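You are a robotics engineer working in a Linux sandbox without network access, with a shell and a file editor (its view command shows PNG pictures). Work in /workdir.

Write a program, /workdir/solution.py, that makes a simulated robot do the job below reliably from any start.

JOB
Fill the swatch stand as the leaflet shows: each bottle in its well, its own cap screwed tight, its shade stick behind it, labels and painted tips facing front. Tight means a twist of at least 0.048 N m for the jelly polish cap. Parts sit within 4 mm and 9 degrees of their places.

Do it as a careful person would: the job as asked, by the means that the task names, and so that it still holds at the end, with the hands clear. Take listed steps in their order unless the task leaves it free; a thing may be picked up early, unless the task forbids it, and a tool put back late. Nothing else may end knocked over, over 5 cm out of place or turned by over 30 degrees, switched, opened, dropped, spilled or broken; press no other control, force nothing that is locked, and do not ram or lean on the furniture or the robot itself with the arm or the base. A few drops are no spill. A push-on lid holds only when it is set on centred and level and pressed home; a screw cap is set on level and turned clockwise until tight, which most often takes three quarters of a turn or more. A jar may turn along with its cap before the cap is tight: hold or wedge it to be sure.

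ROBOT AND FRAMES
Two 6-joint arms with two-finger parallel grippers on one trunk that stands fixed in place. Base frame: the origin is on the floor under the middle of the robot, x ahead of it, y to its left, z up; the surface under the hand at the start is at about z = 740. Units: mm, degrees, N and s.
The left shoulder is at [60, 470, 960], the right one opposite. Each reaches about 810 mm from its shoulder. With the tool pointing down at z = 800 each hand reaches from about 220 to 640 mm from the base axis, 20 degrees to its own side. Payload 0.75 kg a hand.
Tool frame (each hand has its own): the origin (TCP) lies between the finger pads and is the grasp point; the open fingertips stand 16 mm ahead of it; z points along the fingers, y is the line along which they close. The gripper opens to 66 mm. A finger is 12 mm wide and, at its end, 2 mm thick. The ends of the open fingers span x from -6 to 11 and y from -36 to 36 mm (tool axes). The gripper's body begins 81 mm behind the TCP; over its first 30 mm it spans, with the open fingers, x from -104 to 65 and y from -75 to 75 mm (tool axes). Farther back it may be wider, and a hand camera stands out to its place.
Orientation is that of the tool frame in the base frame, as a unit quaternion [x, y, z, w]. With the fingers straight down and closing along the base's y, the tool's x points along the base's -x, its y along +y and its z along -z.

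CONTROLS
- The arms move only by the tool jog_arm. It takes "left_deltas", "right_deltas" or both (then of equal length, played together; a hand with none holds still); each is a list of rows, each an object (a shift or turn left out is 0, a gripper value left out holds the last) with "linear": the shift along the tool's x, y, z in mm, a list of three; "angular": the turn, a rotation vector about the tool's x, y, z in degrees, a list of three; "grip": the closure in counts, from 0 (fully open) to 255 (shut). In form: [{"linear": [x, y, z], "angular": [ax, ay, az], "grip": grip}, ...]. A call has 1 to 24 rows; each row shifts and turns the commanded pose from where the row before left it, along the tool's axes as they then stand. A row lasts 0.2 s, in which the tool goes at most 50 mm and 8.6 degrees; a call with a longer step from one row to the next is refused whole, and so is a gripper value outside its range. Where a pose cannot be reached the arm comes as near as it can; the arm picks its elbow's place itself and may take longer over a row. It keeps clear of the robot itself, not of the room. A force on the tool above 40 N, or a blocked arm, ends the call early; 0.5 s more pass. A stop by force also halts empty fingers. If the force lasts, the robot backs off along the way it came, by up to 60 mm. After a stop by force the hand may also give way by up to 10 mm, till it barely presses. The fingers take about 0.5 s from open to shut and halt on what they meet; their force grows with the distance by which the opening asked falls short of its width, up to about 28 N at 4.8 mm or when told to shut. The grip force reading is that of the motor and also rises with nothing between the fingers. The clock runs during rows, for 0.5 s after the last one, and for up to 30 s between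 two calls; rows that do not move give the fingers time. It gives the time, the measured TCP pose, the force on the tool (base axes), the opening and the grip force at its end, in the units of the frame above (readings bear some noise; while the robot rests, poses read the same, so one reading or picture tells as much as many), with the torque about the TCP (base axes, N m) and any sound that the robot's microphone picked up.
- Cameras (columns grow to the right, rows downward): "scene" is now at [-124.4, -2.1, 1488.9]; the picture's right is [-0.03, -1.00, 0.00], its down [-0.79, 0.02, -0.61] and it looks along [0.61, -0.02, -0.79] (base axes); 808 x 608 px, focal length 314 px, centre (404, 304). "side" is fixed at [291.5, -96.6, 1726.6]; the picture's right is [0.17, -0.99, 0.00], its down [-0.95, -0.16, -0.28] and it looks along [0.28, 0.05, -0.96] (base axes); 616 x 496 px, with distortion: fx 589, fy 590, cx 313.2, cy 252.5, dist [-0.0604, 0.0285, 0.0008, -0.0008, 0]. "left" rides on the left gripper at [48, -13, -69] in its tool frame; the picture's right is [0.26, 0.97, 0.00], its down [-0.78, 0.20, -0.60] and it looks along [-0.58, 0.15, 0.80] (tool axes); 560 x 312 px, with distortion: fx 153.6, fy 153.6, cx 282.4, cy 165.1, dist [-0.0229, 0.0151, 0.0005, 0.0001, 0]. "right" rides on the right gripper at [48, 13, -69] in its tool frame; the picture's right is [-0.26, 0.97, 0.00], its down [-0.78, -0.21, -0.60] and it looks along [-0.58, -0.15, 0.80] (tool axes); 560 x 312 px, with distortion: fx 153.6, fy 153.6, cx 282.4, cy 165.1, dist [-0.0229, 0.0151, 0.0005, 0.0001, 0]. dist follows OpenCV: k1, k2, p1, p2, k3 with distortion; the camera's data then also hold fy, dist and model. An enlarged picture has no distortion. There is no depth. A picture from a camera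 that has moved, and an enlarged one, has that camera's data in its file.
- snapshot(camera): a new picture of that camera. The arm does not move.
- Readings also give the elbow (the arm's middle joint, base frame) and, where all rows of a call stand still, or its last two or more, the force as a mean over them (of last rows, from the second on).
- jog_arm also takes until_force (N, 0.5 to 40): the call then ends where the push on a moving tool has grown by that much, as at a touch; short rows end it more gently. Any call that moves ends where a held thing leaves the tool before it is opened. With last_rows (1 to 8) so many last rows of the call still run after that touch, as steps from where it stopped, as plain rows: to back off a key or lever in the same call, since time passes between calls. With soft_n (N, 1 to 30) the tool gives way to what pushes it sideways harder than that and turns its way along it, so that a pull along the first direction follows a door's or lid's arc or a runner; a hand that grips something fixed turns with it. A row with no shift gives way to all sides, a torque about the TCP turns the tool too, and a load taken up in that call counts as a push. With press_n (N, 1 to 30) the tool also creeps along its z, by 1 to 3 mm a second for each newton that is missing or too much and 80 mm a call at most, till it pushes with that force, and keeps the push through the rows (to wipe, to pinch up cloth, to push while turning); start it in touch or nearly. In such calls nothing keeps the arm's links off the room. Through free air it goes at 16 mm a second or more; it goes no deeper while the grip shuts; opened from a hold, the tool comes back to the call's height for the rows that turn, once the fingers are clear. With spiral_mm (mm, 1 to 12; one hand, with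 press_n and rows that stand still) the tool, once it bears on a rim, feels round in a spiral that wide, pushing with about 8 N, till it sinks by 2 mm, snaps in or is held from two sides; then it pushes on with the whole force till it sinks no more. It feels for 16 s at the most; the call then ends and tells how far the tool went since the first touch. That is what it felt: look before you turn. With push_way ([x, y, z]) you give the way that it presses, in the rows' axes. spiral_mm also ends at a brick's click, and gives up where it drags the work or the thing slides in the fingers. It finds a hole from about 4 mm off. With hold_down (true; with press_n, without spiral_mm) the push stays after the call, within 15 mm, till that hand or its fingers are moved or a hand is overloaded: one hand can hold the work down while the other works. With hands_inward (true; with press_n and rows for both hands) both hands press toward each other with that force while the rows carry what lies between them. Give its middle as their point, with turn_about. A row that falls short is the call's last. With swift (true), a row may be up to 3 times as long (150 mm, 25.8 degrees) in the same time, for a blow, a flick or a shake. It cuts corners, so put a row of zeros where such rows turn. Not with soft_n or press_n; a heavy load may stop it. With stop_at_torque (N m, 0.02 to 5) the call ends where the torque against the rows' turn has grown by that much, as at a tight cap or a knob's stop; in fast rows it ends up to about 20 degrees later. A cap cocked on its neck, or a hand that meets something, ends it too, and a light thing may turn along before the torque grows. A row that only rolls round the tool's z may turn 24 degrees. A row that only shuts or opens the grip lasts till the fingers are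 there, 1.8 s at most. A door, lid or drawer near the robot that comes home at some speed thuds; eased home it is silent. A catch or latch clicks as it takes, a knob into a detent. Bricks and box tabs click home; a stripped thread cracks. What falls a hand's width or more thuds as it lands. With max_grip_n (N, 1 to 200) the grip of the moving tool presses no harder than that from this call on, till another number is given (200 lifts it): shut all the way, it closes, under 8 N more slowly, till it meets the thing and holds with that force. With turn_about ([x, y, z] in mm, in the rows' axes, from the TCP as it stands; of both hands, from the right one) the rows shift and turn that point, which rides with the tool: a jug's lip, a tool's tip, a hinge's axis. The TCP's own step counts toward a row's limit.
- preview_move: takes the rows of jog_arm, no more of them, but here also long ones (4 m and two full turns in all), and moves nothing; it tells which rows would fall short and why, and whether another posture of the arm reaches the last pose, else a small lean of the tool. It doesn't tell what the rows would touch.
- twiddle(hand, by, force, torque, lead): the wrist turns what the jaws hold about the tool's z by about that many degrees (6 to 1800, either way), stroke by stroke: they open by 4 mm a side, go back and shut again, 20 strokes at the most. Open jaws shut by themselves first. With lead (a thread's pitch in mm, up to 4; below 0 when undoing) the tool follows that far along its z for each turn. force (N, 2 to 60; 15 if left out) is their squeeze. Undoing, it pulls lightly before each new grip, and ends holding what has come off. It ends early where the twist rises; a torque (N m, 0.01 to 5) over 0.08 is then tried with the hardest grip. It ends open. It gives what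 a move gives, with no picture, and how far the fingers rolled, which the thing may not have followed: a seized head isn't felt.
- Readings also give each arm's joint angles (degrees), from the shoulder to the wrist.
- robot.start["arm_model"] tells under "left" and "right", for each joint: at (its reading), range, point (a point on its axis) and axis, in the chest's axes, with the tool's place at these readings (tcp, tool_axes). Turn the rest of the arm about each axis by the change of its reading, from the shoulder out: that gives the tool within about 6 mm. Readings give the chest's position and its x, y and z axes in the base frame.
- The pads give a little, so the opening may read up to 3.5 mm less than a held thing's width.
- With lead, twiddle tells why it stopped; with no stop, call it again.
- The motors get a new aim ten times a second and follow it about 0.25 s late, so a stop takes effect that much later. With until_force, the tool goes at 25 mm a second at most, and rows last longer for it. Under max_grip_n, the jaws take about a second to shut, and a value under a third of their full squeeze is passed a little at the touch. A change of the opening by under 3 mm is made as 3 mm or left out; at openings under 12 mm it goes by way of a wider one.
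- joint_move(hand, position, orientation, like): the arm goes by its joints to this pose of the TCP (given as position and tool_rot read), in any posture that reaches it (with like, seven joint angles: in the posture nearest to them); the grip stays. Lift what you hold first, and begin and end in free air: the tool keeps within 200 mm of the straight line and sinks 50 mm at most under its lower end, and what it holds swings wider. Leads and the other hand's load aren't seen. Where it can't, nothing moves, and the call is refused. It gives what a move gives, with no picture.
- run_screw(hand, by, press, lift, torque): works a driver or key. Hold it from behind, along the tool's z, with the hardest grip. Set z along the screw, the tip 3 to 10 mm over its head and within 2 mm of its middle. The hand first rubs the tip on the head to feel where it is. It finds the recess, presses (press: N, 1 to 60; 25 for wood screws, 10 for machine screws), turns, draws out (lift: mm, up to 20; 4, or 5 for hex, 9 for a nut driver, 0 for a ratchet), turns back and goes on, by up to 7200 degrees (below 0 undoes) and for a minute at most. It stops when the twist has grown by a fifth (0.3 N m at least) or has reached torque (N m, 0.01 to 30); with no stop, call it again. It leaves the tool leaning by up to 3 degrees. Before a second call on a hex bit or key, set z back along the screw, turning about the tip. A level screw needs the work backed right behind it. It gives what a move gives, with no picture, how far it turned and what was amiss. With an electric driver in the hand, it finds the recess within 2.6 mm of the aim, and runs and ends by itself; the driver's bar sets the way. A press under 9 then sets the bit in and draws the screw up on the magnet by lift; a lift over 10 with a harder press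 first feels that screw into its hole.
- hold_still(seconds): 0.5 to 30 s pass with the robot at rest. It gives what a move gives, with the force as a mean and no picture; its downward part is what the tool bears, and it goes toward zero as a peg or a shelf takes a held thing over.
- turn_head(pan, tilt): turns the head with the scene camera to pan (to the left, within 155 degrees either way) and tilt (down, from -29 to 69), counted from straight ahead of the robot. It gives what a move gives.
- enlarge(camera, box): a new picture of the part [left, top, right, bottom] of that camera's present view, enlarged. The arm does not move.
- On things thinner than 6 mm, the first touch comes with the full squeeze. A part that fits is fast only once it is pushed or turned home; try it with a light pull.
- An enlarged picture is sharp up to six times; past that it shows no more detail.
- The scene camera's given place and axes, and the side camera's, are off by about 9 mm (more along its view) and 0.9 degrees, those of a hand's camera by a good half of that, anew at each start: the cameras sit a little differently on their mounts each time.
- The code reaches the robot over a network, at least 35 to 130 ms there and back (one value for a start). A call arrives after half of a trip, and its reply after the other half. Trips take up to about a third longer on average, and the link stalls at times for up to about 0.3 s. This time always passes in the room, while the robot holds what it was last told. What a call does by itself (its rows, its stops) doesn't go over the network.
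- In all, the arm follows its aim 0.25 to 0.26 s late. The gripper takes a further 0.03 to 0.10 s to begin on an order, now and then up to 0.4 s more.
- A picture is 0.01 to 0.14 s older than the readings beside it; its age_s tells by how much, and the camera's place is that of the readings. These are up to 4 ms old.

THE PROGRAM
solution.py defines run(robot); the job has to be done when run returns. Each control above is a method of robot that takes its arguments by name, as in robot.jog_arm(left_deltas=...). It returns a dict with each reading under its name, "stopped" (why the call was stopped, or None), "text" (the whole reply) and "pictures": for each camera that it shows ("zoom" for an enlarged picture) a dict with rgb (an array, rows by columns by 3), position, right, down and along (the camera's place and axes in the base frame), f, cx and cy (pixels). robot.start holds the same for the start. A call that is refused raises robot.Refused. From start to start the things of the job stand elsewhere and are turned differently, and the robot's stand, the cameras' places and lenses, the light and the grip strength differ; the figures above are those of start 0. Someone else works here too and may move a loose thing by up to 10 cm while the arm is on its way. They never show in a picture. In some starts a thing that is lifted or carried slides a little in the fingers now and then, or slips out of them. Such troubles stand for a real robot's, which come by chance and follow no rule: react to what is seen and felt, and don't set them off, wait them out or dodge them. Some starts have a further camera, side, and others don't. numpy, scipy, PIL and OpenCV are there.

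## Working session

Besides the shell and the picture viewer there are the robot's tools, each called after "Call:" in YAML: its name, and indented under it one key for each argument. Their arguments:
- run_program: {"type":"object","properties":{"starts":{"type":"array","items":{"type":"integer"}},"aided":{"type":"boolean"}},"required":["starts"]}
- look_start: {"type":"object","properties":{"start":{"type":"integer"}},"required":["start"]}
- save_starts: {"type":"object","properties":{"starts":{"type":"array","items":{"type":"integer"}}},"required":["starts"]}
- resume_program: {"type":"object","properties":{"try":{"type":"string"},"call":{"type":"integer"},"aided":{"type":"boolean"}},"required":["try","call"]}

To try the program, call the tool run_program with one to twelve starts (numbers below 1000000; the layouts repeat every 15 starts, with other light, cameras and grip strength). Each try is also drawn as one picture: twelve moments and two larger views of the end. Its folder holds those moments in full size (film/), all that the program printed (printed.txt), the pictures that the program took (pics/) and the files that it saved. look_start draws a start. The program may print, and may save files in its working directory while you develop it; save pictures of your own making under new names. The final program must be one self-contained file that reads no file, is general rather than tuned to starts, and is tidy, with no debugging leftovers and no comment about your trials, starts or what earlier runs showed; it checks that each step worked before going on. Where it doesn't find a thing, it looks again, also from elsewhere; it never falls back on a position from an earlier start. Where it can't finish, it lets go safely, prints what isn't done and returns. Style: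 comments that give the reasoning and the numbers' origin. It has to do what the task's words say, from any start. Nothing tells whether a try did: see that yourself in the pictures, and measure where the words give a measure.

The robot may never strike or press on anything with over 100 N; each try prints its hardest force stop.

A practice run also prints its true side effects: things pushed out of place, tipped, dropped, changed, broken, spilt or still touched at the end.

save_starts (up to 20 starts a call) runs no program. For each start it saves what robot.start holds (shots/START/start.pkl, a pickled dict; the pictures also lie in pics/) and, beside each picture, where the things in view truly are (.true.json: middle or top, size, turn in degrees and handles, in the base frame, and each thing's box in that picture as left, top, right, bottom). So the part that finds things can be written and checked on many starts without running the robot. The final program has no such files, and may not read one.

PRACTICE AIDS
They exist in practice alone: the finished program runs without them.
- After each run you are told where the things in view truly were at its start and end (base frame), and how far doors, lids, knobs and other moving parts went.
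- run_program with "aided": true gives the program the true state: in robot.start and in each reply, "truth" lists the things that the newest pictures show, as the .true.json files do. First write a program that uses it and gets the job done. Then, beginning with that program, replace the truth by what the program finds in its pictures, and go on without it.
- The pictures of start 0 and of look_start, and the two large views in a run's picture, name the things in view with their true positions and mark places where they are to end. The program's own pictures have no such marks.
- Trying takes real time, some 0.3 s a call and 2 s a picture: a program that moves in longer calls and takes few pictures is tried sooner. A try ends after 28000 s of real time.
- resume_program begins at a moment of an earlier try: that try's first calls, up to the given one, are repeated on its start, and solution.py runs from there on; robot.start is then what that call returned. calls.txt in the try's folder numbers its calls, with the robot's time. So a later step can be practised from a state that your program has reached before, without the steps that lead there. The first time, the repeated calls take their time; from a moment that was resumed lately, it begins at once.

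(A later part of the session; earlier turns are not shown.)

```bash
cd /workdir; sed -n 900,1420p solution.py
```

```text
    def __init__(self, robot, belief, name):
        self.robot, self.name, self.side = robot, name, 1 if name == 'left' else -1
        self.joints, self.ways, self.surplus = np.zeros((3, 6))
        super().__init__(Body(belief), np.zeros(6))
        self.base, self.hand = self.bearer, Hand(self)
        belief.doubt[self.span, self.span] = np.diag(np.array([0.3, 1, 1.2, 3, 2, 2.5]) ** 2)
        self.read(robot.start)
        self.hand.fade(0)
        self.aim = None                         # the commanded pose, in the base frame
        mount = inverse(self.reading) @ camera_pose(robot.start['pictures'][name])
        self.camera = Camera(robot, name, self.hand, mount)
        # Parked, the hand is out of the way, and its camera looks along the stand from the side.
        self.parked = joints_of(self.side, hand_pose((450, self.side * 380, 1060), -self.side * 78, 47))

    def refresh(self):
        tool, self.points, self.axes = chain(self.side, self.joints + self.place)
        self.pose = self.bearer.pose @ tool

    def correct(self, change):
        self.place = self.place + change

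    def own_rates(self, pivot):
        points, axes = apply(self.base.pose, self.points), self.axes @ self.base.pose[:3, :3].T
        return np.c_[axes, np.cross(axes, pivot - points) * RAD].T

    def read(self, reply):
        self.reading = pose(Rotation.from_quat(reply[self.name + '_tool_rot']).as_matrix(),
                            reply[self.name + '_position'])
        # The joints read to 0.1 degrees, which is a millimetre at the hand; the position refines them.
        joints = np.delete(reply[self.name + '_joint angles'], 2)
        tool, points, axes = chain(self.side, joints)
        rates = np.cross(axes, tool[:3, 3] - points).T * RAD
        self.joints = joints + np.linalg.pinv(rates) @ (self.reading - tool)[:3, 3]
        self.hand.opening = reply[self.name + '_gripper_width']
        self.torque = np.array(reply[self.name + '_wrist_torque'])
        self.belief.refresh()

    @property
    def tool(self):
        return self.hand.pose

    @property
    def load(self):
        return next((body for body in self.belief.bodies if body.bearer is self.hand and body.solids), None)

    def tool_at(self, joints):
        return self.base.pose @ chain(self.side, joints + self.place)[0] @ self.hand.place

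    def joints_for(self, tool):
        return joints_of(self.side, inverse(self.base.pose) @ tool @ inverse(self.hand.place)) - self.place

    def reserve(self, tool):
        """How far all joints stay within their ranges at tool poses."""
        joints = self.joints_for(tool)
        return (WEIGHTS * np.minimum(joints - LOWEST, HIGHEST - joints)).min(-1)

    # ---- moving
    def wake(self):
        """Go to the parked pose by joint_move, since only then the commanded pose is known. It isn't
        at the start, and only roughly after a stop."""
        self.aim = chain(self.side, self.parked)[0]
        self.read(self.robot.joint_move(hand=self.name, position=self.aim[:3, 3].tolist(),
                                        orientation=Rotation.from_matrix(self.aim[:3, :3]).as_quat().tolist(),
                                        like=np.insert(self.parked, 2, 0).tolist()))
        self.hand.fade(0)

    def rows_to(self, aim):
        """Rows that take the command to aim, within a row's limits of 50 mm and 8.6 degrees. They
        are rounded as the robot rounds them, or the command would drift off unnoticed."""
        twist, rows = twist_between(self.aim, aim), []
        count = math.ceil(max(np.linalg.norm(twist[:3]) / 8, np.linalg.norm(twist[3:]) / 48, 1e-6))
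        for k in range(count):
            step = inverse(self.aim) @ between(self.aim, aim, 1 / (count - k))
            linear, angular = step[:3, 3].round(1), turn_of(step).round(2)
            self.aim = self.aim @ pose(turn(angular), linear)
            rows.append({'linear': linear.tolist(), 'angular': angular.tolist()})
        return rows

    def jog(self, rows, **options):
        for first in range(0, len(rows), 24):
            before = self.joints
            reply = self.robot.jog_arm(**{self.name + '_deltas': rows[first:first + 24]}, **options)
            self.read(reply)
            way = np.linalg.norm(self.joints - before) / 60
            self.hand.fade(math.exp(-0.03 - way - way ** 2))
            if reply['stopped']:
                self.aim, self.surplus = self.reading, np.zeros(6)
                raise Trouble(f'the {self.name} arm was {reply["stopped"]}')

    def command_for(self, joints):
        weight = self.WEIGHT * math.sin(joints[1] * RAD)
        return joints - self.SAG - 2 * weight + self.ways * (self.FRICTION + weight) + self.surplus

    def follow(self, path):
        """Go through joint angles, a row for each."""
        rows, passed = [], self.joints
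        for joints in np.clip(path, LOWEST - 2, HIGHEST):
            moving = abs(joints - passed) > self.SMALLEST
            self.ways = np.where(moving, np.sign(joints - passed), self.ways)
            passed = np.where(moving, joints, passed)
            rows += self.rows_to(chain(self.side, self.command_for(joints))[0])
        self.jog(rows + [{}])

    def swing(self, *stops):
        """Go from one set of joint angles to the next, at up to 150 mm and 35 degrees a second."""
        path, self.surplus = [self.joints], np.zeros(6)
        for joints in stops:
            distance = np.linalg.norm(twist_between(self.tool_at(path[-1]), self.tool_at(joints))[3:])
            path += glide(path[-1], joints, 2 + int(max(distance / 20, abs(joints - path[-1]).max() / 4.5)))
        self.follow(path[1:])

    def straight(self, start, end, stride):
        """The joint angles along a straight way between tool poses, about stride mm apart."""
        twist = twist_between(start, end)
        count = 2 + int(max(np.linalg.norm(twist[3:]) / stride, np.linalg.norm(twist[:3]) / 4))
        return [self.joints_for(between(start, end, share)) for share in eased(count)]

    def line(self, tool, stride=6.0):
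        self.follow(self.straight(self.tool, tool, stride))

    def run_up(self, tool, point, away):
        """Come to a pose from a start that lies away from it, to within a millimetre. For that all
        joints have to run a fair way; so the start is also turned a little about a point of the hand.
        Half of what a joint then misses by is made up for from there on."""
        end, pivot = self.joints_for(tool).clip(LOWEST, HIGHEST), apply(tool, point)
        turns = grid(range(-6, 7, 2), (-3, -1.5, 0, 1.5, 3), [0])[:, :2] @ np.array([Z, tool[:3, 1]])
        starts = np.array([motion(np.r_[turned, away], pivot) @ tool for turned in turns])
        merits = ((abs(self.joints_for(starts) - end) / self.SMOOTH).clip(0, 1).sum(1)
                  - 0.05 * np.linalg.norm(turns, axis=1) + self.reserve(starts).clip(None, 0))
        path = self.straight(self.tool, starts[merits.argmax()], 7)
        self.follow(path + path[-1:] + glide(path[-1], end, 4 + int(np.linalg.norm(away) / 6)))
        self.surplus = (self.surplus + (end - self.joints) / 2).clip(-1, 1)

    def settle(self, tool, point, away, tolerance, tries=3):
        """Run up till a point of the hand is within tolerance of its place, along x, y and z."""
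        for _ in range(tries):
            self.run_up(tool, point, away)
            if np.linalg.norm(twist_between(self.tool, tool, point)[3:] / tolerance) < 1:
                break

    def sink(self, point, depth, rock=0):
        """Lower a point by the shoulder alone; that leaves the other joints where they were set.
        Waist and elbow may meanwhile rock it twice round a circle of rock mm, which frees it from a rim."""
        rates, count = self.own_rates(point)[3:], 12 if rock else 4
        path = np.array(glide(self.joints, self.joints - np.eye(6)[1] * depth / rates[2, 1], count))
        angles = np.arange(1, count)[:, None] * math.pi / 3 + (0, math.pi / 2)
        path[:-1, [0, 2]] += rock * np.sin(angles) / np.linalg.norm(rates[:2, [0, 2]], axis=0)
        self.follow(path)

    def open_to(self, width):
        if abs(width - self.hand.opening) > 2:
            self.jog([{'grip': round(255 * (1 - min(width, 66) / 66))}])

    def shut(self, force):
        self.jog([{'grip': 255}], max_grip_n=force)


# --------------------------------------------------------------------------------------
# What the robot knows of the table, and how it looks at it
# --------------------------------------------------------------------------------------
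FLIP = pose(turn(180 * Z))
FOUND, GOOD, SURE = 0.35, 0.65, 0.8     # merits (0 to 1) with which a thing counts as found, and so on
CLOSE = 230         # the focal length at which a hand's camera shows a whole part and the stand
INK = 0.15          # strokes at least this deep are print
CREEP = spread(0.2, 0.15)       # how far a part may move from one look to the next
# Doubts of a part's place in the hand, in the tool's axes: just taken, and after a slide. The pads
# leave it freest to turn about the line along which they close.
TAKEN, SLID = ((1.5, 3, 1.5), (0.8, 1, 0.8)), ((3, 7, 3), (3, 0.7, 3))


class World:
    def __init__(self, robot):
        self.belief = Belief()
        self.arms = [Arm(robot, self.belief, name) for name in ('left', 'right')]
        self.head = Body(self.belief)
        self.eye = Camera(robot, 'scene', self.head, HERE)
        self.kit = kit = Kit(self.belief)
        bottles = [Bottle(kit, shade) for shade in range(6)]
        self.parts = (bottles + [Cap(kit, shade, bottles[shade]) for shade in range(6)]
                      + [Stick(kit, shade) for shade in range(6)])
        self.clutter = []

    def obstacles(self, *without):
        """(solid, pose) of the blocks and of the parts that are not in a hand."""
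        bodies = self.kit.blocks + [part for part in self.parts if part.at_rest]
        return [shape for body in bodies if body not in without for shape in body.shapes]

    def fences(self):
        """(solid, pose) of what else the hands have to keep off."""
        return [(solid, HERE) for solid in self.clutter + [LEAFLET]] + [(PLATFORM, self.arms[0].base.pose)]

    def screens(self, view, *without):
        """(solid, pose) of all that may be in a view's way."""
        screens = self.obstacles(*without)
        for arm in self.arms:
            screens += finger_shapes(arm.tool, arm.hand.opening, FINGER_ENDS, FINGER_ROOTS)
            if arm.camera is not view.camera:
                screens += [(solid, arm.tool) for solid in PALM]
            if arm.load and arm.load not in without:
                screens += arm.load.shapes
        return screens

    # ---- learning from a view
    def fit(self, view, body):
        """Lay a body's outline onto a view's edges, and correct the belief by that. Gives the
        share of the outline that was found."""
        belief, frame, eye = self.belief, body.pose, view.pose
        before, pivot = belief.save(), apply(frame, body.middle)
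        rates = body.rates(pivot) - view.camera.rates(pivot)
        doubt = rates @ belief.doubt @ rates.T + spread(0.002, 0.005)
        gain = belief.doubt @ rates.T @ np.linalg.inv(doubt)

        def take_in(twist):
            for _ in range(2):      # the second time for what is not linear
                seen = eye @ inverse(view.pose) @ body.pose
                belief.correct(gain @ twist_between(seen, motion(twist, pivot) @ frame, body.middle))

        def marks_at(twist):
            take_in(twist)
            screens = self.screens(view, *[body] * (body in self.parts))
            marks = moved(eye @ inverse(view.pose), body.marks(view, screens))
            belief.restore(before)
            return marks

        twist, doubt_after, share = align(view, marks_at, pivot, doubt)
        take_in(twist)
        belief.doubt -= gain @ (doubt - doubt_after) @ gain.T
        return share

    def choose(self, trials, least=FOUND):
        """Go through trials, each of which changes the belief and yields a merit, till one is sure.
        The best one's belief is kept and its merit given; none below least counts."""
        before = self.belief.save()
        best, kept = 0.0, before
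        for merit in trials:
            if merit > max(best, least):
                best, kept = merit, self.belief.save()
            self.belief.restore(before)
            if best >= SURE:
                break
        self.belief.restore(kept)
        return best

    def locate(self, view):
        """Learn from the blocks' outlines where the camera is and where they are. The block that
        shows most goes first. If they fit poorly, a hand's camera is put in more doubt and the mat
        also gets to go first; and if the stand then fits far better elsewhere, it has been shoved."""
        def block_trials(block, doubtful):
            yield self.fit(view, block)
            if doubtful and block is self.kit.stand and counts[block] >= 60:
                block.loosen(sliding(1.5, 5))
                share = self.fit(view, block)
                yield 0.7 * share * (share > SURE)

        def trials(blocks):
            mat_first = sorted(blocks, key=lambda block: block is not mat)
            doubtful_ones = [(mat_first, True)] + [(blocks, True)] * (blocks != mat_first)
            for order, doubtful in [(blocks, False)] + doubtful_ones * (view.camera is not self.eye):
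                view.camera.bearer.loosen(spread(0.8, 5) * doubtful)
                for block in order:
                    block.loosen(sliding(0.02, 0.1) * (block is not mat))
                shares = {block: self.choose(block_trials(block, doubtful), 0.45) for block in order}
                merit = np.average(list(shares.values()), weights=[counts[block] for block in order])
                if doubtful:        # the farther the camera has to jump, the likelier the edges are false ones
                    merit /= 1.03 + np.linalg.norm(view.pose[:3, 3] - eye) / 80
                outcomes[merit] = shares
                yield merit

        mat, screens, eye = self.kit.mat, self.screens(view), view.pose[:3, 3]
        counts = {block: count for block in self.kit.landmarks if (count := len(block.marks(view, screens))) >= 15}
        outcomes = {0: dict.fromkeys(counts, 0)}
        best = self.choose(trials(sorted(counts, key=counts.get, reverse=True)), 0.1) if counts else 0
        view.shares = outcomes[best]
        return view

    def hand_view(self, arm, part=None):
        """Look with a hand's camera, at a part and what is below it if one is given."""
        if not part:
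            return self.locate(arm.camera.look())
        corners = np.vstack([apply(frame, solid.corners) for solid, frame in part.shapes])
        focal = max(CLOSE, 1.4 * np.linalg.norm(corners[0] - arm.camera.pose[:3, 3]))       # 1.4 pixels a mm
        return self.locate(arm.camera.look(focal, np.vstack([corners + 8 * Z, corners - 20 * Z])))

    # ---- the kit
    def find_blocks(self, view):
        """See that the stand and the mat are where they are thought to be, and give the merit of that.
        Unless it is sure they are searched for, since a well's pitch away much of them still fits."""
        def trials():
            for searched in ([], [stand], [mat, stand]):
                stand.loosen(sliding(0.3, 1))
                for block in searched:
                    marks = visible_marks(view, outlines[block], block.pose, self.screens(view))
                    found = sweep(view, marks, apply(block.pose, block.middle), 110)
                    block.move_to(block.bearer, found @ block.pose)
                    block.loosen(sliding(1.5, 3))
                shares = self.locate(view).shares
                yield (0.85 if searched else 0.92) * min(shares.get(mat, 0), shares.get(stand, 0))

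        mat, stand, *fixtures = self.kit.landmarks
        # The wells are left out: filled, their outlines would fit between the bottles.
        outlines = {mat: [block.solids[0] for block in [mat] + fixtures], stand: stand.solids + self.kit.bars}
        return self.choose(trials(), 0.45)

    def find_kit(self):
        """Find the kit anywhere on the table before the robot, and set the frame by it. Tells
        whether it was found."""
        def trials():
            self.head.move_to(self.belief, shift((-550, 0, TABLE_Z - 740)) @ told)      # the table is at about 740
            marks = visible_marks(view, [block.solids[0] for block in self.kit.landmarks], HERE, [])
            self.head.move_to(self.belief, inverse(sweep(view, marks, 0 * Z, 210)) @ self.head.pose)
            self.head.loosen(spread(0.7, 8))        # the camera's told pose is off by about that
            self.head.loosen(sliding(1, 4), 0 * Z)
            for block in self.kit.landmarks[2:]:    # the fixtures' places are measured to about that
                block.loosen(sliding(0.3, 1))
            yield self.find_blocks(view)

        view = self.eye.look(600)
        told = camera_pose(view.picture)
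        if not self.choose(trials()):
            return False
        kit = told @ inverse(view.pose)
        for arm in self.arms:
            arm.base.move_to(self.belief, inverse(pose(turn(yaw_of(kit) * Z), kit[:3, 3])))     # the kit is level
            arm.base.loosen(spread((0.2, 0.2, 1), 15), 0 * Z)
        bare = view.project(grid(range(-200, -110, 10), range(-200, 200, 10), [TABLE_Z]))[0]
        self.eye.grey = np.median(view.sample(bare), 0)
        return True

    def find_clutter(self, view):
        """Fence in the big coloured things beside the kit. On the side that faces the camera,
        which is the kit's side, their outline in the picture is their outline on the table."""
        ground = view.on_level(view.pixels, TABLE_Z)
        beside = (abs(ground[..., 1]) > 312) | (ground[..., 0] < MAT_FRONT - 2)
        near = (abs(ground[..., 1]) < 560) & (ground[..., 0] > -260) & (ground[..., 0] < 150)
        coloured = ((view.colours[1] != 0) & beside & near).astype(np.uint8)
        coloured = cv2.morphologyEx(coloured, cv2.MORPH_OPEN, np.ones((17, 17)))    # 27 mm: no part
        count, labels = cv2.connectedComponents(coloured)
        self.clutter = []
        for label in range(1, count):
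            outline = cv2.convexHull(ground[labels == label][:, :2].astype(np.float32))
            outline = cv2.approxPolyDP(outline, 2, True)[:, 0]
            self.clutter.append(Solid([(x, y, z) for x, y in outline for z in (TABLE_Z, 60)], spacing=6))

    def calibrate_camera(self, arm):
        """Find the camera's true place on the hand from the fingers' outlines at three openings,
        and the table's colour. The hand must be over the bare table."""
        def trials():
            arm.camera.loosen(spread(1.0, (4, 4, 8), arm.camera.pose[:3, :3]))
            shares = []
            for width in (66, 40, 20):
                arm.open_to(width)
                view = arm.camera.look(340, apply(arm.tool, [5 * Z]))
                shares.append(self.fit(view, arm.hand))
                if width == 66:
                    grey = np.percentile(view.picture['rgb'].reshape(-1, 3), 75, axis=0)
            arm.camera.grey = grey
            arm.camera.scale_doubt(0)
            yield min(shares)

        return self.choose(trials(), GOOD)

    # ---- judging a part's pose
    def ink(self, part, view, frame):
        """How deep the strokes are where a part's number should be (0 to 1); None if out of sight."""
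        points, eye = apply(frame, part.printed[0]), view.pose[:3, 3]
        if (unit(eye - points[0]) @ frame[:3, :3] @ part.printed[1] < 0.3 or not view.shows(points).all()
                or hidden(eye, points, self.screens(view, part)).mean() > 0.3):
            return None
        values = view.sample(view.project(points)[0]).mean(1)
        picture = values.reshape(len(np.unique(part.printed[0][:, 1])), -1)
        paper = cv2.morphologyEx(picture, cv2.MORPH_CLOSE, np.ones((7, 7)))
        return float(np.percentile(1 - picture / np.maximum(paper, 1), 85))

    def read_label(self, part, view):
        """A bottle has the same outline from behind: turn its pose round if the label says so."""
        if isinstance(part, Bottle) and not part.is_at(part.goal):
            front, back = self.ink(part, view, part.pose), self.ink(part, view, part.pose @ FLIP)
            if front is not None and front < INK or back is not None and back > INK:
                part.lay(part.pose @ FLIP, 0.3)

    def paint(self, part, view, strict=False):
        """Where a view has a part's colour. The navy stand has the hue of Ice, but less chroma."""
        chroma, shades = view.colours
        mask = shades == part.shade
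        if strict and part.shade == 2:
            mask &= (chroma > 24) | ~view.cover(self.kit.stand.shapes)
        return mask.astype(np.float32)

    def rims(self, part, view, frame, screens):
        """Pixels 1.3 mm inside and outside of the outline of a part's painted solids."""
        marks = visible_marks(view, part.solids[-2:], frame, screens, True)
        pixels, normals = view.normals(marks)
        offsets = normals * 1.3 * view.focal / view.project(marks[:, :1])[1]
        return pixels - offsets, pixels + offsets

    def likeness(self, part, view, mask, frame):
        """How far (0 to 1) a view has a part's colour and number where a pose has them."""
        inside = self.rims(part, view, frame, self.screens(view, part))[0]
        if len(inside) < 20 or not view.shows(apply(frame, part.painted), 20):
            return 0.0
        stickers = view.cover([(solid, frame) for solid in part.stickers])
        painted = view.sample(inside, stickers.astype(np.float32)) < 0.1
        likeness = view.sample(inside, mask) @ painted / max(painted.sum(), 15)
        if isinstance(part, Stick) or (isinstance(part, Cap) and not part.shade):
            front, back = (self.ink(part, view, frame @ turned) for turned in (HERE, FLIP))
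            if front is not None:
                likeness *= 1 if front > INK else 0.4
            elif back is not None:      # a stick's back is blank, as are most false finds of white
                likeness *= 0.4 if back > INK else 0.9 if part.shade else 0.6
        return likeness

    def merit(self, part, view, mask):
        """Fit a part at rest to a view, and tell how sure it then is that it's there."""
        share = self.fit(view, part)
        self.read_label(part, view)
        if not any(map(part.is_at, part.seat_poses)) and gap(part.shapes, self.obstacles(part), 0) < -3:
            return 0.0
        # Grey is everywhere, so for a white part the outline counts twice.
        return share ** (1 if part.shade else 2) * self.likeness(part, view, mask, part.pose)

    # ---- searching for parts
    def unlike_surroundings(self, part, view, scale):
        """How far (0 to 1) each pixel stands out from the bare table, mat or block that it is on."""
        grey, result = view.image.mean(2), np.zeros(view.image.shape[:2], np.float32)
        taken = view.cover(self.screens(view, part, *self.kit.blocks) + [(solid, HERE) for solid in self.clutter])
        taken |= view.on_level(view.pixels, TABLE_Z)[..., 0] > LEAFLET.corners[:, 0].min()
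        for block in self.kit.blocks[::-1]:
            region = view.cover(block.shapes) | (block is self.kit.table)
            bare = cv2.erode((region & ~taken).astype(np.float32), np.ones((int(5 * scale),) * 2))
            usual, share = (cv2.blur(image, (int(70 * scale),) * 2) for image in (grey * bare, bare))
            usual /= share + 1e-6
            # On a dark top white is lighter; on a light one its shaded side is darker.
            result += bare * (np.where(usual > 110, abs(grey - usual), grey - usual) / 20).clip(0, 1)
            taken |= region
        return result

    def guesses(self, part, view, mask, rests):
        """The likeliest poses of a part in these rests, under the blobs of its colour that
        nothing else explains."""
        scale = view.focal / np.linalg.norm(view.pose[:3, 3] - view.on_level(view.size / 2, MAT_Z))
        printed = patch(WELLS[part.shade] + BAR, 4, 21) if part.shade else patch(BAR + 5 * X, 10, 142)
        alike = [other for other in self.parts if other is not part and other.shade == part.shade]
        explained = [shape for other in alike for shape in other.shapes] + [(printed, self.kit.stand.pose)]
        mask = mask * ~view.cover(explained + [(solid, HERE) for solid in self.clutter])
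        if not part.shade:
            mask = mask * self.unlike_surroundings(part, view, scale)
        blobs = cv2.GaussianBlur(mask, (0, 0), 5 * scale) - cv2.blur(mask, (int(60 * scale),) * 2)
        peaks = np.argwhere((blobs > 0.15) & (blobs == cv2.dilate(blobs, np.ones((int(14 * scale),) * 2))))
        nudges = grid(range(-8, 9, 2), range(-8, 9, 2), [0])[:, None, :2] * scale
        fences, guesses = self.clutter + [LEAFLET], []
        for pixel, rest, block in product(peaks[np.argsort(-blobs[tuple(peaks.T)])][:10, ::-1],
                                          rests, self.kit.blocks[:4]):
            height = apply(part.resting(rest, part.painted, Z, block.top), part.painted)[2]
            over = view.on_level(pixel, height)
            tried = []
            for yaw in range(0, 180 if rest[2, 2] > 0.9 else 360, 15):
                frame = part.resting(turn(yaw * Z) @ rest, part.painted, over, block.top)
                spot = apply(frame, part.middle) * (1, 1, 0)
                if self.kit.block_under(spot) is not block or min(fence.distance(spot) for fence in fences) < -5:
                    continue
                inside, outside = self.rims(part, view, frame, [])
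                if len(inside) >= 25:
                    fits = (view.sample(inside + nudges, mask) - view.sample(outside + nudges, mask)).mean(1)
                    nudge = view.on_level(pixel + nudges[fits.argmax(), 0], height) - over
                    tried.append((fits.max(), shift(nudge) @ frame))
            guesses += sorted(tried, key=lambda guess: -guess[0])[:3]
        return [frame for fit, frame in sorted(guesses, key=lambda guess: -guess[0])[:12] if fit > 0.15]

    def track(self, part, view):
        """Trials of a part at rest where it last was."""
        mask = self.paint(part, view)
        part.loosen(CREEP)
        yield self.merit(part, view, mask)
        part.lay(part.pose, 1.6)
        yield 0.9 * self.merit(part, view, mask)

    def search(self, part, views, rests):
        """Trials of a part where it last was and in its free seats or, given rests, anywhere."""
        for view in views:
            mask = self.paint(part, view, True)
            if rests:
                guesses = self.guesses(part, view, mask, rests)
            else:
                if part.bearer and view.shows(apply(part.pose, part.painted), 20):
                    yield from self.track(part, view)
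                guesses = [seat for seat in part.seat_poses if not any(other.is_at(seat) for other in self.parts)]
            for guess in guesses:
                if self.likeness(part, view, mask, guess) > FOUND:
                    part.lay(guess)
                    yield self.merit(part, view, mask)

    def find(self, parts, views):
        """Find parts in views, trying the likelier things first. White comes last, since it is
        told from its surroundings only once the rest is known. A part that was seen from near by
        to be in its place needs less to be believed there."""
        merits = {}
        for part in sorted(parts, key=lambda part: not part.shade):
            placed = part.is_at(part.goal)
            merits[part] = self.choose(self.search(part, views, None), FOUND / (2 if placed else 1))
            if not merits[part]:
                part.move_to(None)
            elif placed and part.is_at(part.goal):
                merits[part] += 1
        for rests in (slice(1), slice(1), slice(1, None)):      # twice, since parts hide each other
            for part in [part for part, merit in merits.items() if merit < GOOD]:
                least = max(1.25 * merits[part], FOUND)
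                merits[part] = self.choose(self.search(part, views, part.rests[rests]), least) or merits[part]
        return merits

    def survey(self):
        """Find the blocks and all loose parts with the head's camera; the arms must be parked.
        What is not clearly seen on the mat or near it is looked for all round it."""
        view = self.eye.look(600)
        self.find_blocks(view)
        self.find_clutter(view)
        views, wanted = [], [part for part in self.parts if part.at_rest or not part.bearer]
        for places in (grid([20], (220, 0, -240), [0]), grid((-170, 20), (420, 150, -150, -420), [0])):
            views += [self.locate(self.eye.look(1600, [place])) for place in places]
            wanted = [part for part, merit in self.find(wanted, views).items() if merit < GOOD]
            if not wanted:
```

```bash
cd /workdir; sed -n 1420,1947p solution.py
```

```text
            if not wanted:
                break

    # ---- following a part from near by
    def watch(self, part, arm, anew=False):
        """Look at a part at rest with a hand's camera, and correct its place. Looked at anew, it
        may turn out to lie otherwise or elsewhere."""
        view = self.hand_view(arm, part)
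        if not (self.find([part], [view])[part] if anew else self.choose(self.track(part, view), FOUND / 2)):
            raise Trouble(f'{part.name} is not where it was thought to be')
        return view

    def views_across(self, arm, part):
        """The view that a parked hand has of a part, if enough of that and of the stand shows in it."""
        before, view = self.belief.save(), self.hand_view(arm, part)
        if view.shares.get(self.kit.stand, 0) < 0.6:    # the hand may be farther off than was thought
            self.belief.restore(before)
            arm.hand.loosen(spread(3, 10))
            self.locate(view)
        if view.shares.get(self.kit.stand, 0) > 0.5 and len(part.marks(view, self.screens(view, part))) >= 25:
            return [view]
        self.belief.restore(before)
        return []

    def watch_load(self, arm, across=False):
        """Look at what a hand holds, and correct its place in the hand. Earlier looks count on,
        since they may have shown what is now hidden, unless a slide fits clearly better.

        The hand's own camera lies in the plane in which a part swings between the fingers, and
        hardly sees that swing. The parked hand's camera sees it from across the table.
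        """
        def trials():
            slid = spread(*SLID, arm.tool[:3, :3])
            for doubt, weight in ((CREEP, 1), (slid, 0.9), (9 * slid, 0.82)):
                part.loosen(doubt, apply(arm.tool, PINCH))
                yield weight * np.mean([self.fit(view, part) for view in others + [own]])

        part = arm.load
        own = self.hand_view(arm, part)
        others = self.views_across(self.arms[arm is self.arms[0]], part) if across else []
        if not self.choose(trials()):
            raise Trouble(f'{part.name} does not show in the {arm.name} hand')
        return own


# --------------------------------------------------------------------------------------
# Planning: which arm takes a part, how, and where it is handed on
# --------------------------------------------------------------------------------------
SLACK = 13          # how much wider than a part the fingers open
LEG = 4             # the cost of one more carry
LAST_RESORT = 100   # the cost of letting a part topple
HAND_CORNERS = np.vstack([apply(frame, solid.corners) for solid, frame in hand_shapes(HERE, 30)])


def penalty(value, good, least):
    """A cost that grows as a value falls from good to least. Up to 3 below that it is a last resort."""
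    lack = np.maximum(least - value, 0)
    return np.where(lack > 3, np.inf, 3 * (np.maximum(good - value, 0) / (good - least)) ** 2 + 4 * lack)


def strain(arm, tools):
    """The cost of tool poses for an arm. The straighter its elbow, the less evenly it moves."""
    return penalty(arm.reserve(tools), 16, 0) + penalty(arm.joints_for(tools)[..., 2], 70, 17) * 1.5


def next_step(world, part):
    """The first step of the cheapest way to bring a part to its goal: the arm, the part's pose,
    the grasp, and whether that pose is the goal.

    Neither arm reaches all wells, and a turned part can't go in as it is taken, so a way may lead
    over stages. A step costs the more the nearer the arm comes to its joints' limits and the hand
    to other things; the latter is slow to work out, so that is done only along the way that
    looks best.
    """
    arms, mat = world.arms, world.kit.mat.pose
    holder = next((arm for arm in arms if arm.load is part), None)
    middle = arms[0].base.pose[1, 3]
    places = [(part.goal @ leeway, cost) for leeway, cost in part.leeways]
    places += [(mat @ place, LAST_RESORT) for place in part.topples(middle)]
    goals, ends = len(part.leeways), len(places)
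    places += [(mat @ place, cost) for place, cost in part.stages(middle)]
    grasps = list(part.grasps)
    if holder:
        grasps.append(Grasp(inverse(part.place), holder.hand.opening, np.inf, part.final_grip))
    else:
        places.append((part.pose, np.inf))
    frames = np.array([place for place, _ in places])[:, None] @ np.array(part.spins)
    tools = frames[:, :, None] @ np.array([grasp.tool for grasp in grasps])
    place_costs = np.array([cost for _, cost in places])
    failures = [sum(grasp is failed for failed in part.failed_grasps) for grasp in grasps]
    grasp_costs = np.array([grasp.cost for grasp in grasps]) + 1.5 * np.array(failures)
    costs = np.array([strain(arm, tools) for arm in arms])          # arm, place, spin, grasp
    costs[:, (tools[..., 2, :3] @ HAND_CORNERS.T).min(-1) + tools[..., 2, 3] < TABLE_Z - 3] = np.inf
    costs[:, :goals, :, [not grasp.final for grasp in grasps]] = np.inf
    costs[:, goals:ends, :, [grasp.tool[0, 2] > 0 for grasp in grasps]] = np.inf    # from the front: no need
    others, checked = world.obstacles(part) + world.fences(), {}

    def crowding(place, spin, grasp):
        room = gap(hand_shapes(tools[place, spin, grasp], grasps[grasp].width + SLACK), others)
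        if place >= goals and place_costs[place] < np.inf:       # a stage has to be free of all but table and mat
            room = min(room, gap([(solid, frames[place, spin]) for solid in part.solids], others[2:]) - 3)
        return penalty(room, 10, 0)

    while True:
        least, values = costs.min(2), np.where(np.arange(len(places)) < ends, 0, np.inf)
        for _ in range(3):
            setting = least + (values + place_costs)[:, None]
            taking = least + (setting.min(1) + grasp_costs + LEG)[:, None]
            values[ends:] = taking.min((0, 2))[ends:]
        steps, place = [], len(places) - 1
        while place >= ends and len(steps) < 8:
            if holder and not steps:
                arm, grasp = arms.index(holder), len(grasps) - 1
            else:
                arm, grasp = np.unravel_index(taking[:, place].argmin(), taking[:, place].shape)
                steps.append((arm, place, grasp))
            place = setting[arm, :, grasp].argmin()
            steps.append((arm, place, grasp))
            if setting[arm, place, grasp] == np.inf or least[steps[0]] == np.inf:
                raise Trouble(f'there is no way to bring {part.name} to its place')
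        steps = [(arm, (place, costs[arm, place, :, grasp].argmin(), grasp)) for arm, place, grasp in steps]
        fresh = {step for _, step in steps} - checked.keys()
        if not fresh:
            arm, (place, spin, grasp) = steps[0]
            return arms[arm], frames[place, spin], grasps[grasp], place < goals
        for step in fresh:
            checked[step] = crowding(*step)
            costs[(slice(None), *step)] += checked[step]


# --------------------------------------------------------------------------------------
# The work
# --------------------------------------------------------------------------------------
CARRYING_GRIP = 24      # N; nearly all that the gripper has, since the pads are small
# The pads slip on a cap at about 0.0075 N m for each newton of grip, so this grip tightens it to
# some twice what is asked, and to no more. The torque's reading is about as noisy as the 0.048 N m
# asked, so it has to show half as much again, and counts only once the whole thread is turned.
TURNING_GRIP, TIGHT, THREAD = 16, 0.072, 600
# Where to aim, in tolerances, when a part misses its hole.
SEEKING = np.array([(0, 0), (0, 0), (-2, 0), (2, 0), (0, 0), (0, 1.5), (0, -1.5), (-4, 0), (4, 0)])


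def way_out(tool):
    """The direction in which a hand comes and goes: back and up."""
    return unit(1.5 * Z - tool[:3, 2])


def backed(tool, distance):
    return shift(distance * way_out(tool)) @ tool


class Job:
    def __init__(self, robot):
        self.robot, self.world = robot, World(robot)
        self.arms, self.kit, self.finished = self.world.arms, self.world.kit, set()

    # ---- getting about
    def room(self, arm, tool):
        """The gap between a hand with its load and all else."""
        movers = hand_shapes(tool, arm.hand.opening)
        if arm.load:
            movers += [(solid, tool @ arm.load.place) for solid in arm.load.solids]
        return gap(movers, self.world.obstacles() + self.world.fences())

    def travel(self, arm, end):
        """Swing to a tool pose, rising on the way as far as is needed to clear everything."""
        def raised(joints, height):
            tool = arm.tool_at(joints)
            tool = above(tool, max(height - tool[2, 3], 0))
            back = unit((apply(arm.base.pose, shoulder_of(arm.side)) - tool[:3, 3]) * (1, 1, 0))
            pulled = [arm.joints_for(shift(pull * back) @ tool) for pull in range(0, 130, 10)]
            return next((j for j in pulled if j[2] > min(joints[2], 35) - 1), pulled[-1]).clip(LOWEST, HIGHEST)

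        def shortfall(stops):
            """How far the way falls short of a gap that widens to 18 mm away from its ends."""
            tools = [arm.tool_at(a + share * (b - a)) for a, b in zip([arm.joints] + stops, stops)
                     for share in np.linspace(0, 1, 2 + int(abs(b - a).max() / 3))]
            ends = [(tool[:3, 3], self.room(arm, tool)) for tool in (tools[0], tools[-1])]
            return max(min(18, *(room + 0.2 * np.linalg.norm(tool[:3, 3] - point) for point, room in ends))
                       - self.room(arm, tool) for tool in tools)

        end, best = arm.joints_for(end).clip(LOWEST, HIGHEST), (np.inf, None)
        for height in (None, 80, 110, 140, 180, 220):
            stops = [end]
            if height:
                stops = [raised(joints, height) for joints in (arm.joints, end)
                         if arm.tool_at(joints)[2, 3] < height] + stops
            best = min(best, (shortfall(stops), stops), key=lambda way: way[0])
            if best[0] < 1.5:
                break
        arm.swing(*best[1])

    def park(self, but=None):
        """Take the arms aside, out of each other's way and of the head's view."""
        for arm in self.arms:
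            if arm is not but and abs(arm.joints - arm.parked).max() > 8:
                self.travel(arm, arm.tool_at(arm.parked))
                arm.wake()
                arm.hand.loosen(spread(2, 5))       # so far from the working postures it misreads otherwise

    def look_round(self):
        self.park()
        self.world.survey()

    def begin(self):
        """Find everything, and learn from a few postures over the kit how the arms misread."""
        for arm in self.arms:
            arm.wake()
        for pan, tilt in ((0, 48), (8, 54), (-8, 42), (25, 48), (-25, 48)):
            self.robot.turn_head(pan=pan, tilt=tilt)
            if self.world.find_kit():
                break
        else:
            raise Trouble('the kit is not in sight')
        self.world.survey()
        for arm in self.arms:
            for y in (250, 150, 330):
                self.travel(arm, arm.base.pose @ hand_pose((310, arm.side * y, 875), 0, -15))
                if self.world.calibrate_camera(arm):
                    break
            for x, y, z, yaw, tilt in ((-70, 110, 140, 0, 10), (-40, 70, 110, 0, 35),
                                       (-60, 130, 100, -35, 25), (-40, 220, 110, 10, 20)):
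                self.travel(arm, hand_pose((x, arm.side * y, z), arm.side * yaw, tilt))
                self.world.hand_view(arm)
            self.park()

    # ---- taking and putting
    def take(self, part):
        """Take a part and lift it clear; or return at once if a closer look changes the plan."""
        arm, frame, grasp, _ = next_step(self.world, part)
        planned, tool, part.last_grasp = part.pose, inverse(part.pose) @ frame @ grasp.tool, grasp
        self.park(but=arm)
        arm.open_to(grasp.width + SLACK)
        self.travel(arm, backed(part.pose @ tool, 48))
        self.world.watch(part, arm, True)
        if np.linalg.norm(twist_between(planned, part.pose, part.middle) * (0.6, 0.6, 0.6, 1, 1, 1)) > 12:
            return
        arm.run_up(backed(part.pose @ tool, 20), PINCH, 22 * way_out(arm.tool))
        self.world.watch(part, arm)
        for _ in range(3):
            arm.run_up(part.pose @ tool, PINCH, 16 * way_out(arm.tool))
            self.world.choose(self.world.track(part, self.world.hand_view(arm, part)))     # the fingers may shade it
            if np.linalg.norm(twist_between(arm.tool, part.pose @ tool, PINCH)[3:] * (1, 1, 0.6)) < 1.5:
                break
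        if gap(hand_shapes(part.pose @ tool, arm.hand.opening), part.bearer.shapes) < 0.5:
            arm.sink(apply(arm.tool, PINCH), 4)     # to be sure that the fingers touch the ground
        arm.shut(CARRYING_GRIP)
        if not grasp.width - 4 < arm.hand.opening < grasp.width + 2.5:
            raise Trouble(f'the fingers shut to {arm.hand.opening:.0f} mm on {part.name}, not to {grasp.width:.0f}')
        if part.bearer is self.kit.stand:
            self.disturb_stand()
        part.move_to(arm.hand, part.pose)
        part.loosen(spread(*TAKEN, arm.tool[:3, :3]), apply(arm.tool, PINCH))
        part.final_grip, part.turned = grasp.final, 0
        self.finished.discard(part)
        arm.line(above(arm.tool, part.lift), 4)
        self.world.watch_load(arm)

    def disturb_stand(self):
        """Pushed on, the stand may have slid."""
        self.kit.stand.loosen(sliding(0.25, 0.8))

    def release(self, arm, frame):
        arm.load.lay(frame)
        arm.open_to(arm.hand.opening + SLACK)

    def lower(self, arm, frame, stride=3.0):
        """Bring the load to a pose. Where it meets something, each mm too far presses with 0.7 N."""
        arm.line(frame @ inverse(arm.load.place), stride)

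    def hover(self, arm, frame, point, tolerance, tries):
        """Bring the load to a pose in free air, with most care for one point of it."""
        place = arm.load.place
        arm.settle(frame @ inverse(place), apply(place, point), 14 * Z, tolerance, tries)

    def enter(self, arm, spin, point, mouth, stout):
        """Lead a point of the load into the mouth of its goal: line it up just over that, and sink."""
        def height():
            return apply(part.pose, point)[2] - mouth

        def over(aside, lift):
            goal = part.goal @ spin
            arc = arm.own_rates(apply(goal, point))[3:, 1]      # the way that it will sink
            return shift(np.r_[aside, mouth - apply(goal, point)[2]] + lift * arc / arc[2]) @ goal

        part = arm.load
        self.hover(arm, over((0, 0), 5), point, 99, 1)
        self.world.watch_load(arm, True)
        for aside in SEEKING * part.tolerance:
            self.hover(arm, over(aside, 2.5), point, np.r_[part.tolerance, 4], 4)
            for depth, rock in ((4, 0), (6, 1.4 * stout), (6, 1.4)):
                if height() > -3.2 and (stout or depth == 4 or abs(height()) > 0.7):
                    arm.sink(apply(part.pose, point), height() + depth, rock)
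            self.disturb_stand()
            self.world.watch_load(arm, True)
            if height() < -2.8:
                return
            arm.sink(apply(part.pose, point), -7)
        raise Trouble(f'{part.name} does not go in')

    def insert(self, arm, spin):
        """Lead the load into its goal, mouth by mouth, and press it down."""
        part = arm.load
        for entry in part.entries:
            self.enter(arm, spin, *entry)
        for height in (-1, -4):
            if part.pose[2, 3] > part.goal[2, 3] + 2.5:
                self.lower(arm, above(part.goal @ spin, height), 2.5)
        if part.pose[2, 3] > part.goal[2, 3] + 6:
            raise Trouble(f'{part.name} does not go all the way down')

    def land(self, arm, frame):
        """Bring the load down on a stage. Its height there is known only to some mm, and the shoulder
        may stick 4 mm short; a bottle let go from there may topple, so that is pressed down lightly."""
        part = arm.load
        for height, tries in ((7, 1), (3, 3)):
            self.hover(arm, above(frame, height), part.middle, (2, 2, 3), tries)
            self.world.watch_load(arm, True)
        arm.sink(apply(part.pose, part.middle), (part.pose - frame)[2, 3] + (10 if isinstance(part, Bottle) else 2))

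    def put(self, part):
        """Carry a held part to its goal or to a stage, let go, and see that it stays there."""
        arm, target, _, final = next_step(self.world, part)
        spin = inverse(part.goal) @ target
        self.travel(arm, above(target, part.lift + 8 if final else 20) @ inverse(part.place))
        view = self.world.watch_load(arm, True)
        if final:
            if view.shares.get(self.kit.stand) == 0:
                raise Trouble('the stand is not where it was thought to be')
            if isinstance(part, Cap):
                self.world.choose(self.world.track(part.bottle, view))
            self.insert(arm, spin)
            self.release(arm, part.goal)
            part.loosen(spread(0, (0, 0, 2)))
        else:
            self.land(arm, target)
            self.release(arm, part.pose)
        arm.line(backed(arm.tool, 22))
        self.world.watch(part, arm)
        arm.line(backed(arm.tool, 26), 10)
        if part.is_at(part.goal) and part.pose[2, 3] < part.goal[2, 3] + 3 and not isinstance(part, Cap):
            self.finished.add(part)

    def set_down(self, arm):
        """Leave a load that can't be brought to its place on the bare table."""
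        part, spot = arm.load, apply(arm.base.pose, (350, arm.side * 150, 0))
        place = part.resting(part.pose[:3, :3], part.middle, spot, TABLE_Z)
        self.travel(arm, above(place, 25) @ inverse(part.place))
        self.lower(arm, place)
        self.release(arm, place)
        arm.line(backed(arm.tool, 45))

    def empty_hands(self):
        for arm in self.arms:
            if arm.load:
                self.attempt(self.set_down, arm)

    # ---- screwing
    def plan_strokes(self, cap):
        """The arm, the grasp and the first and last yaw of the best stroke of up to 120 degrees. A
        long one saves time, but one that strains the arm would drag the stand about."""
        others, best = self.world.obstacles(cap, cap.bottle) + self.world.fences(), (-np.inf,)
        yaws = np.arange(150, -151, -10)
        for arm, tilt in product(self.arms, (20, 28, 36, 44, 52)):
            grasp = grasp_of(21, 0, tilt)
            tools = [pose(turn(yaw * Z), cap.goal[:3, 3]) @ grasp for yaw in yaws]
            costs = [cost if cost < 5 and gap(hand_shapes(tool, 16.4 + SLACK), others, 8) > 5 else np.inf
                     for tool, cost in zip(tools, strain(arm, np.array(tools)))]
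            for first, steps in product(range(len(yaws) - 4), range(4, 13)):
                run = costs[first:first + steps + 1]
                merit = 10 * len(run) - tilt / 2 - 30 * max(run) - abs(yaws[first] - 5 * len(run)) / 20
                if merit > best[0]:
                    best = merit, arm, grasp, yaws[first], yaws[first + len(run) - 1]
        if len(best) == 1:
            raise Trouble(f'there is no room to turn {cap.name}')
        return best[1:]

    def twist(self, arm):
        """The torque with which a hand turns clockwise about the vertical. It is read about the
        tool's own axis, since only that joint has little friction."""
        torques = []
        for _ in range(3):
            arm.read(self.robot.hold_still(seconds=0.5))
            torques.append(arm.torque)
        return np.mean(torques, 0) @ arm.reading[:3, 2] / arm.reading[2, 2]

    def tighten(self, cap):
        """Turn a cap stroke by stroke till the fingers slip on it twice with enough torque.
        The well holds the bottle."""
        def tool(yaw, offset=0):
            return pose(turn(yaw * Z), cap.goal[:3, 3] + offset) @ grasp

        def stroke(start, end, offsets):
            arm.follow([arm.joints_for(tool(start + share * (end - start), offsets(share)))
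                        for share in eased(3 + int(abs(end - start) / 9))])

        def grip(yaw, force):
            arm.settle(tool(yaw), PINCH, 16 * Z, (1.2, 1.2, 2.5))
            arm.shut(force)
            if not 13 < arm.hand.opening < 18:
                raise Trouble(f'the fingers missed {cap.name}')

        def let_go():
            arm.open_to(16.4 + SLACK)
            self.disturb_stand()
            cap.lay(cap.goal)
            bottle.lay(bottle.goal)
            bottle.loosen(sliding(8, 0))

        def bottle_yaw():
            """Look, with the fingers open round the cap or over it."""
            self.world.choose(self.world.track(bottle, self.world.watch(cap, arm)))
            return yaw_of(inverse(bottle.goal) @ bottle.pose)

        bottle = cap.bottle
        arm, grasp, first, last = self.plan_strokes(cap)
        self.park(but=arm)
        arm.open_to(16.4 + SLACK)
        self.travel(arm, tool(first, 30 * Z))
        firm = 0
        for _ in range(2 * THREAD // (first - last) + 2):
            bottle_yaw()
            grip(first, TURNING_GRIP if cap.turned < THREAD + 400 else 28)
            # Aiming lower follows the thread. Aiming at where the stand first stood keeps it there.
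            push = np.r_[(WELLS[cap.shade] - bottle.goal[:3, 3])[:2].clip(-2, 2), -1.5]
            stroke(first, last, lambda share: share * push)
            cap.turned += first - last
            firm = firm + 1 if cap.turned >= THREAD and self.twist(arm) > TIGHT else 0
            if firm == 2:
                break
            let_go()
            stroke(last, first, lambda share: 16 * min(5 * share, 1) * Z)
        else:
            raise Trouble(f'{cap.name} does not get tight')
        # The bottle has been turned to the end of its play in the well: turn it back to the middle.
        yaw, askew = last, -8
        for tries_left in (3, 2, 1, 0):
            stroke(yaw, yaw - askew, lambda share: 0)
            let_go()
            yaw, askew = yaw - askew, bottle_yaw()
            if abs(askew) < 3.5 or not tries_left:
                break
            grip(yaw, TURNING_GRIP)
        arm.line(above(arm.tool, 30))
        if abs(askew) > 7:
            raise Trouble(f'{bottle.name} does not face front')
        self.finished.add(cap)

    # ---- the whole
    def done(self, part):
        return part.is_at(part.goal) and part in self.finished

    def hunt(self, part):
        """Look from above, with the hands' cameras, for a part that the head can't see."""
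        for arm in self.arms:
            self.park(but=arm)
            for x, y in product((-30, -150), (330, 200, 70)):
                self.travel(arm, hand_pose((x, arm.base.pose[1, 3] + arm.side * y, 150), 0, 0))
                self.world.find([part], [self.world.hand_view(arm)])
                if part.bearer:
                    return
        raise Trouble(f'{part.name} is not in sight')

    def recover(self):
        """After a mishap: let go of nothing that is truly held, get clear, and look afresh."""
        for arm in self.arms:
            arm.jog([{}])
            if arm.load and arm.hand.opening < 5:
                arm.load.move_to(None)
            if not arm.load:
                arm.open_to(min(arm.hand.opening + SLACK, 36))
            if arm.tool[2, 3] < 130:
                arm.line(above(arm.tool, 40), 4)
        self.look_round()

    def advance(self, part):
        """Do the next step that a part needs."""
        if not part.bearer:
            self.hunt(part)
        elif not part.at_rest:
            self.put(part)
        elif isinstance(part, Cap) and part.is_at(part.goal):
            self.tighten(part)
        else:
            self.take(part)

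    def attempt(self, step, *arguments):
        """Do a step, and tell whether it worked; if not, recover from it."""
        for recovering in range(4):
            try:
                self.recover() if recovering else step(*arguments)
                return not recovering
            except (Trouble, self.robot.Refused) as trouble:
                print(f'Trying again, since {trouble}.')
        raise Trouble('the arms do not get clear')

    def finish(self, part):
        """Bring a part to its place, and after a mishap try again from how things then are."""
        mishaps = 0
        for _ in range(24):
            if self.done(part) or mishaps > 4 or isinstance(part, Cap) and not self.done(part.bottle):
                break
            if not self.attempt(self.advance, part):
                mishaps += 1
                part.failed_grasps.append(part.last_grasp)      # the grip may be to blame
                part.final_grip &= mishaps % 2 == 1
        self.empty_hands()

    def work(self):
        """Bottles, then caps, then sticks; what fails is tried again after the rest."""
        self.begin()
        for _ in range(3):
            for part in self.world.parts:
                self.finish(part)
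            self.attempt(self.look_round)
            if all(map(self.done, self.world.parts)):
                break


def run(robot):
    job = Job(robot)
    for step in (job.work, job.empty_hands):
        try:
            step()
        except (Trouble, robot.Refused) as trouble:
            print(f'Stopped, since {trouble}.')
    left = [part.name for part in job.world.parts if not job.done(part)]
    print('Not done: ' + ', '.join(left) if left else 'The stand is filled and the caps are tight.')
```

```bash
cd /workdir; ls runs/047_start600012 runs/047_start600012/film | head -50; cat runs/047_start600012/printed.txt | head -20; cat dev/t5.py; cat dev/mk.sh; cat dev/sum.sh
```

```text
runs/047_start600012:
calls.txt
film
film.png
pics
printed.txt
solution.py

runs/047_start600012/film:
00_0s.png
01_66s.png
02_131s.png
03_264s.png
04_415s.png
05_641s.png
06_889s.png
07_1096s.png
08_1353s.png
09_1855s.png
10_2288s.png
11_2747s.png
Trying again, since stick 01 Snow does not go all the way down.
The stand is filled and the caps are tight.
import sys,re,glob,numpy as np
# per cap: last height estimates and last two twists
for f in sorted(sum((glob.glob(f'/workdir/runs/{r}_*/out.txt') for r in sys.argv[1:]),[])):
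    out=[]; cur=None
    for l in open(f):
        if l.startswith(('PUT','TAKE','TIGHTEN','LOOK')):
            if cur is not None and cur[0]: out.append('%.1f[%s]'%(np.median(cur[0][-3:]),','.join('%.0f'%(1000*t) for t in cur[1][-2:])+('+%d'%(len(cur[1])-2) if len(cur[1])>2 else '')))
            cur=([],[]) if l.startswith('TIGHTEN') else None
        if cur is None: continue
        if l.startswith('  see'): cur[0].append(float(re.search(r' at \[([^\]]*)\]',l).group(1).split()[2]))
        if l.startswith('  twist'): cur[1].append(float(l.split()[1]))
    print(f.split('/')[-2][-6:],*out)
#!/bin/bash
# mk.sh [resume checkpoint]  -> dev build
cd /workdir; (echo "import os; os.environ['OMP_NUM_THREADS']=os.environ['OPENBLAS_NUM_THREADS']='1'"; cat src/[a-y]_*.py dev/devlib.py; echo "RESUME='$1'"; echo "cv2.setNumThreads(1)"; [ -n "$2" ] && cat dev/$2) > solution.py; python -c "compile(open('/workdir/solution.py').read(),'s','exec')"
#!/bin/bash
# sum.sh RUN : short summary of each start of a run
cd /workdir/runs; for d in $1*; do echo; echo "== $d"; grep -E "^(TAKE|PUT|TIGHTEN|PRINT|END|SET|HUNT|ABORT|Traceback|  ENTERED|   !!)" $d/out.txt | awk '{ if ($1=="TAKE"||$1=="PUT"||$1=="TIGHTEN") { if (!q) printf " %s%s%s%s", substr($1,1,2), substr($2,1,1), substr($3,2,1), (FULL?$5:"") } else if ($1=="ENTERED") printf "(%s)",$2; else if ($1=="!!") { if (n++<3) print "\n" substr($0,1,130) } else print "\n" substr($0,1,130) }' FULL=$2; done
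```

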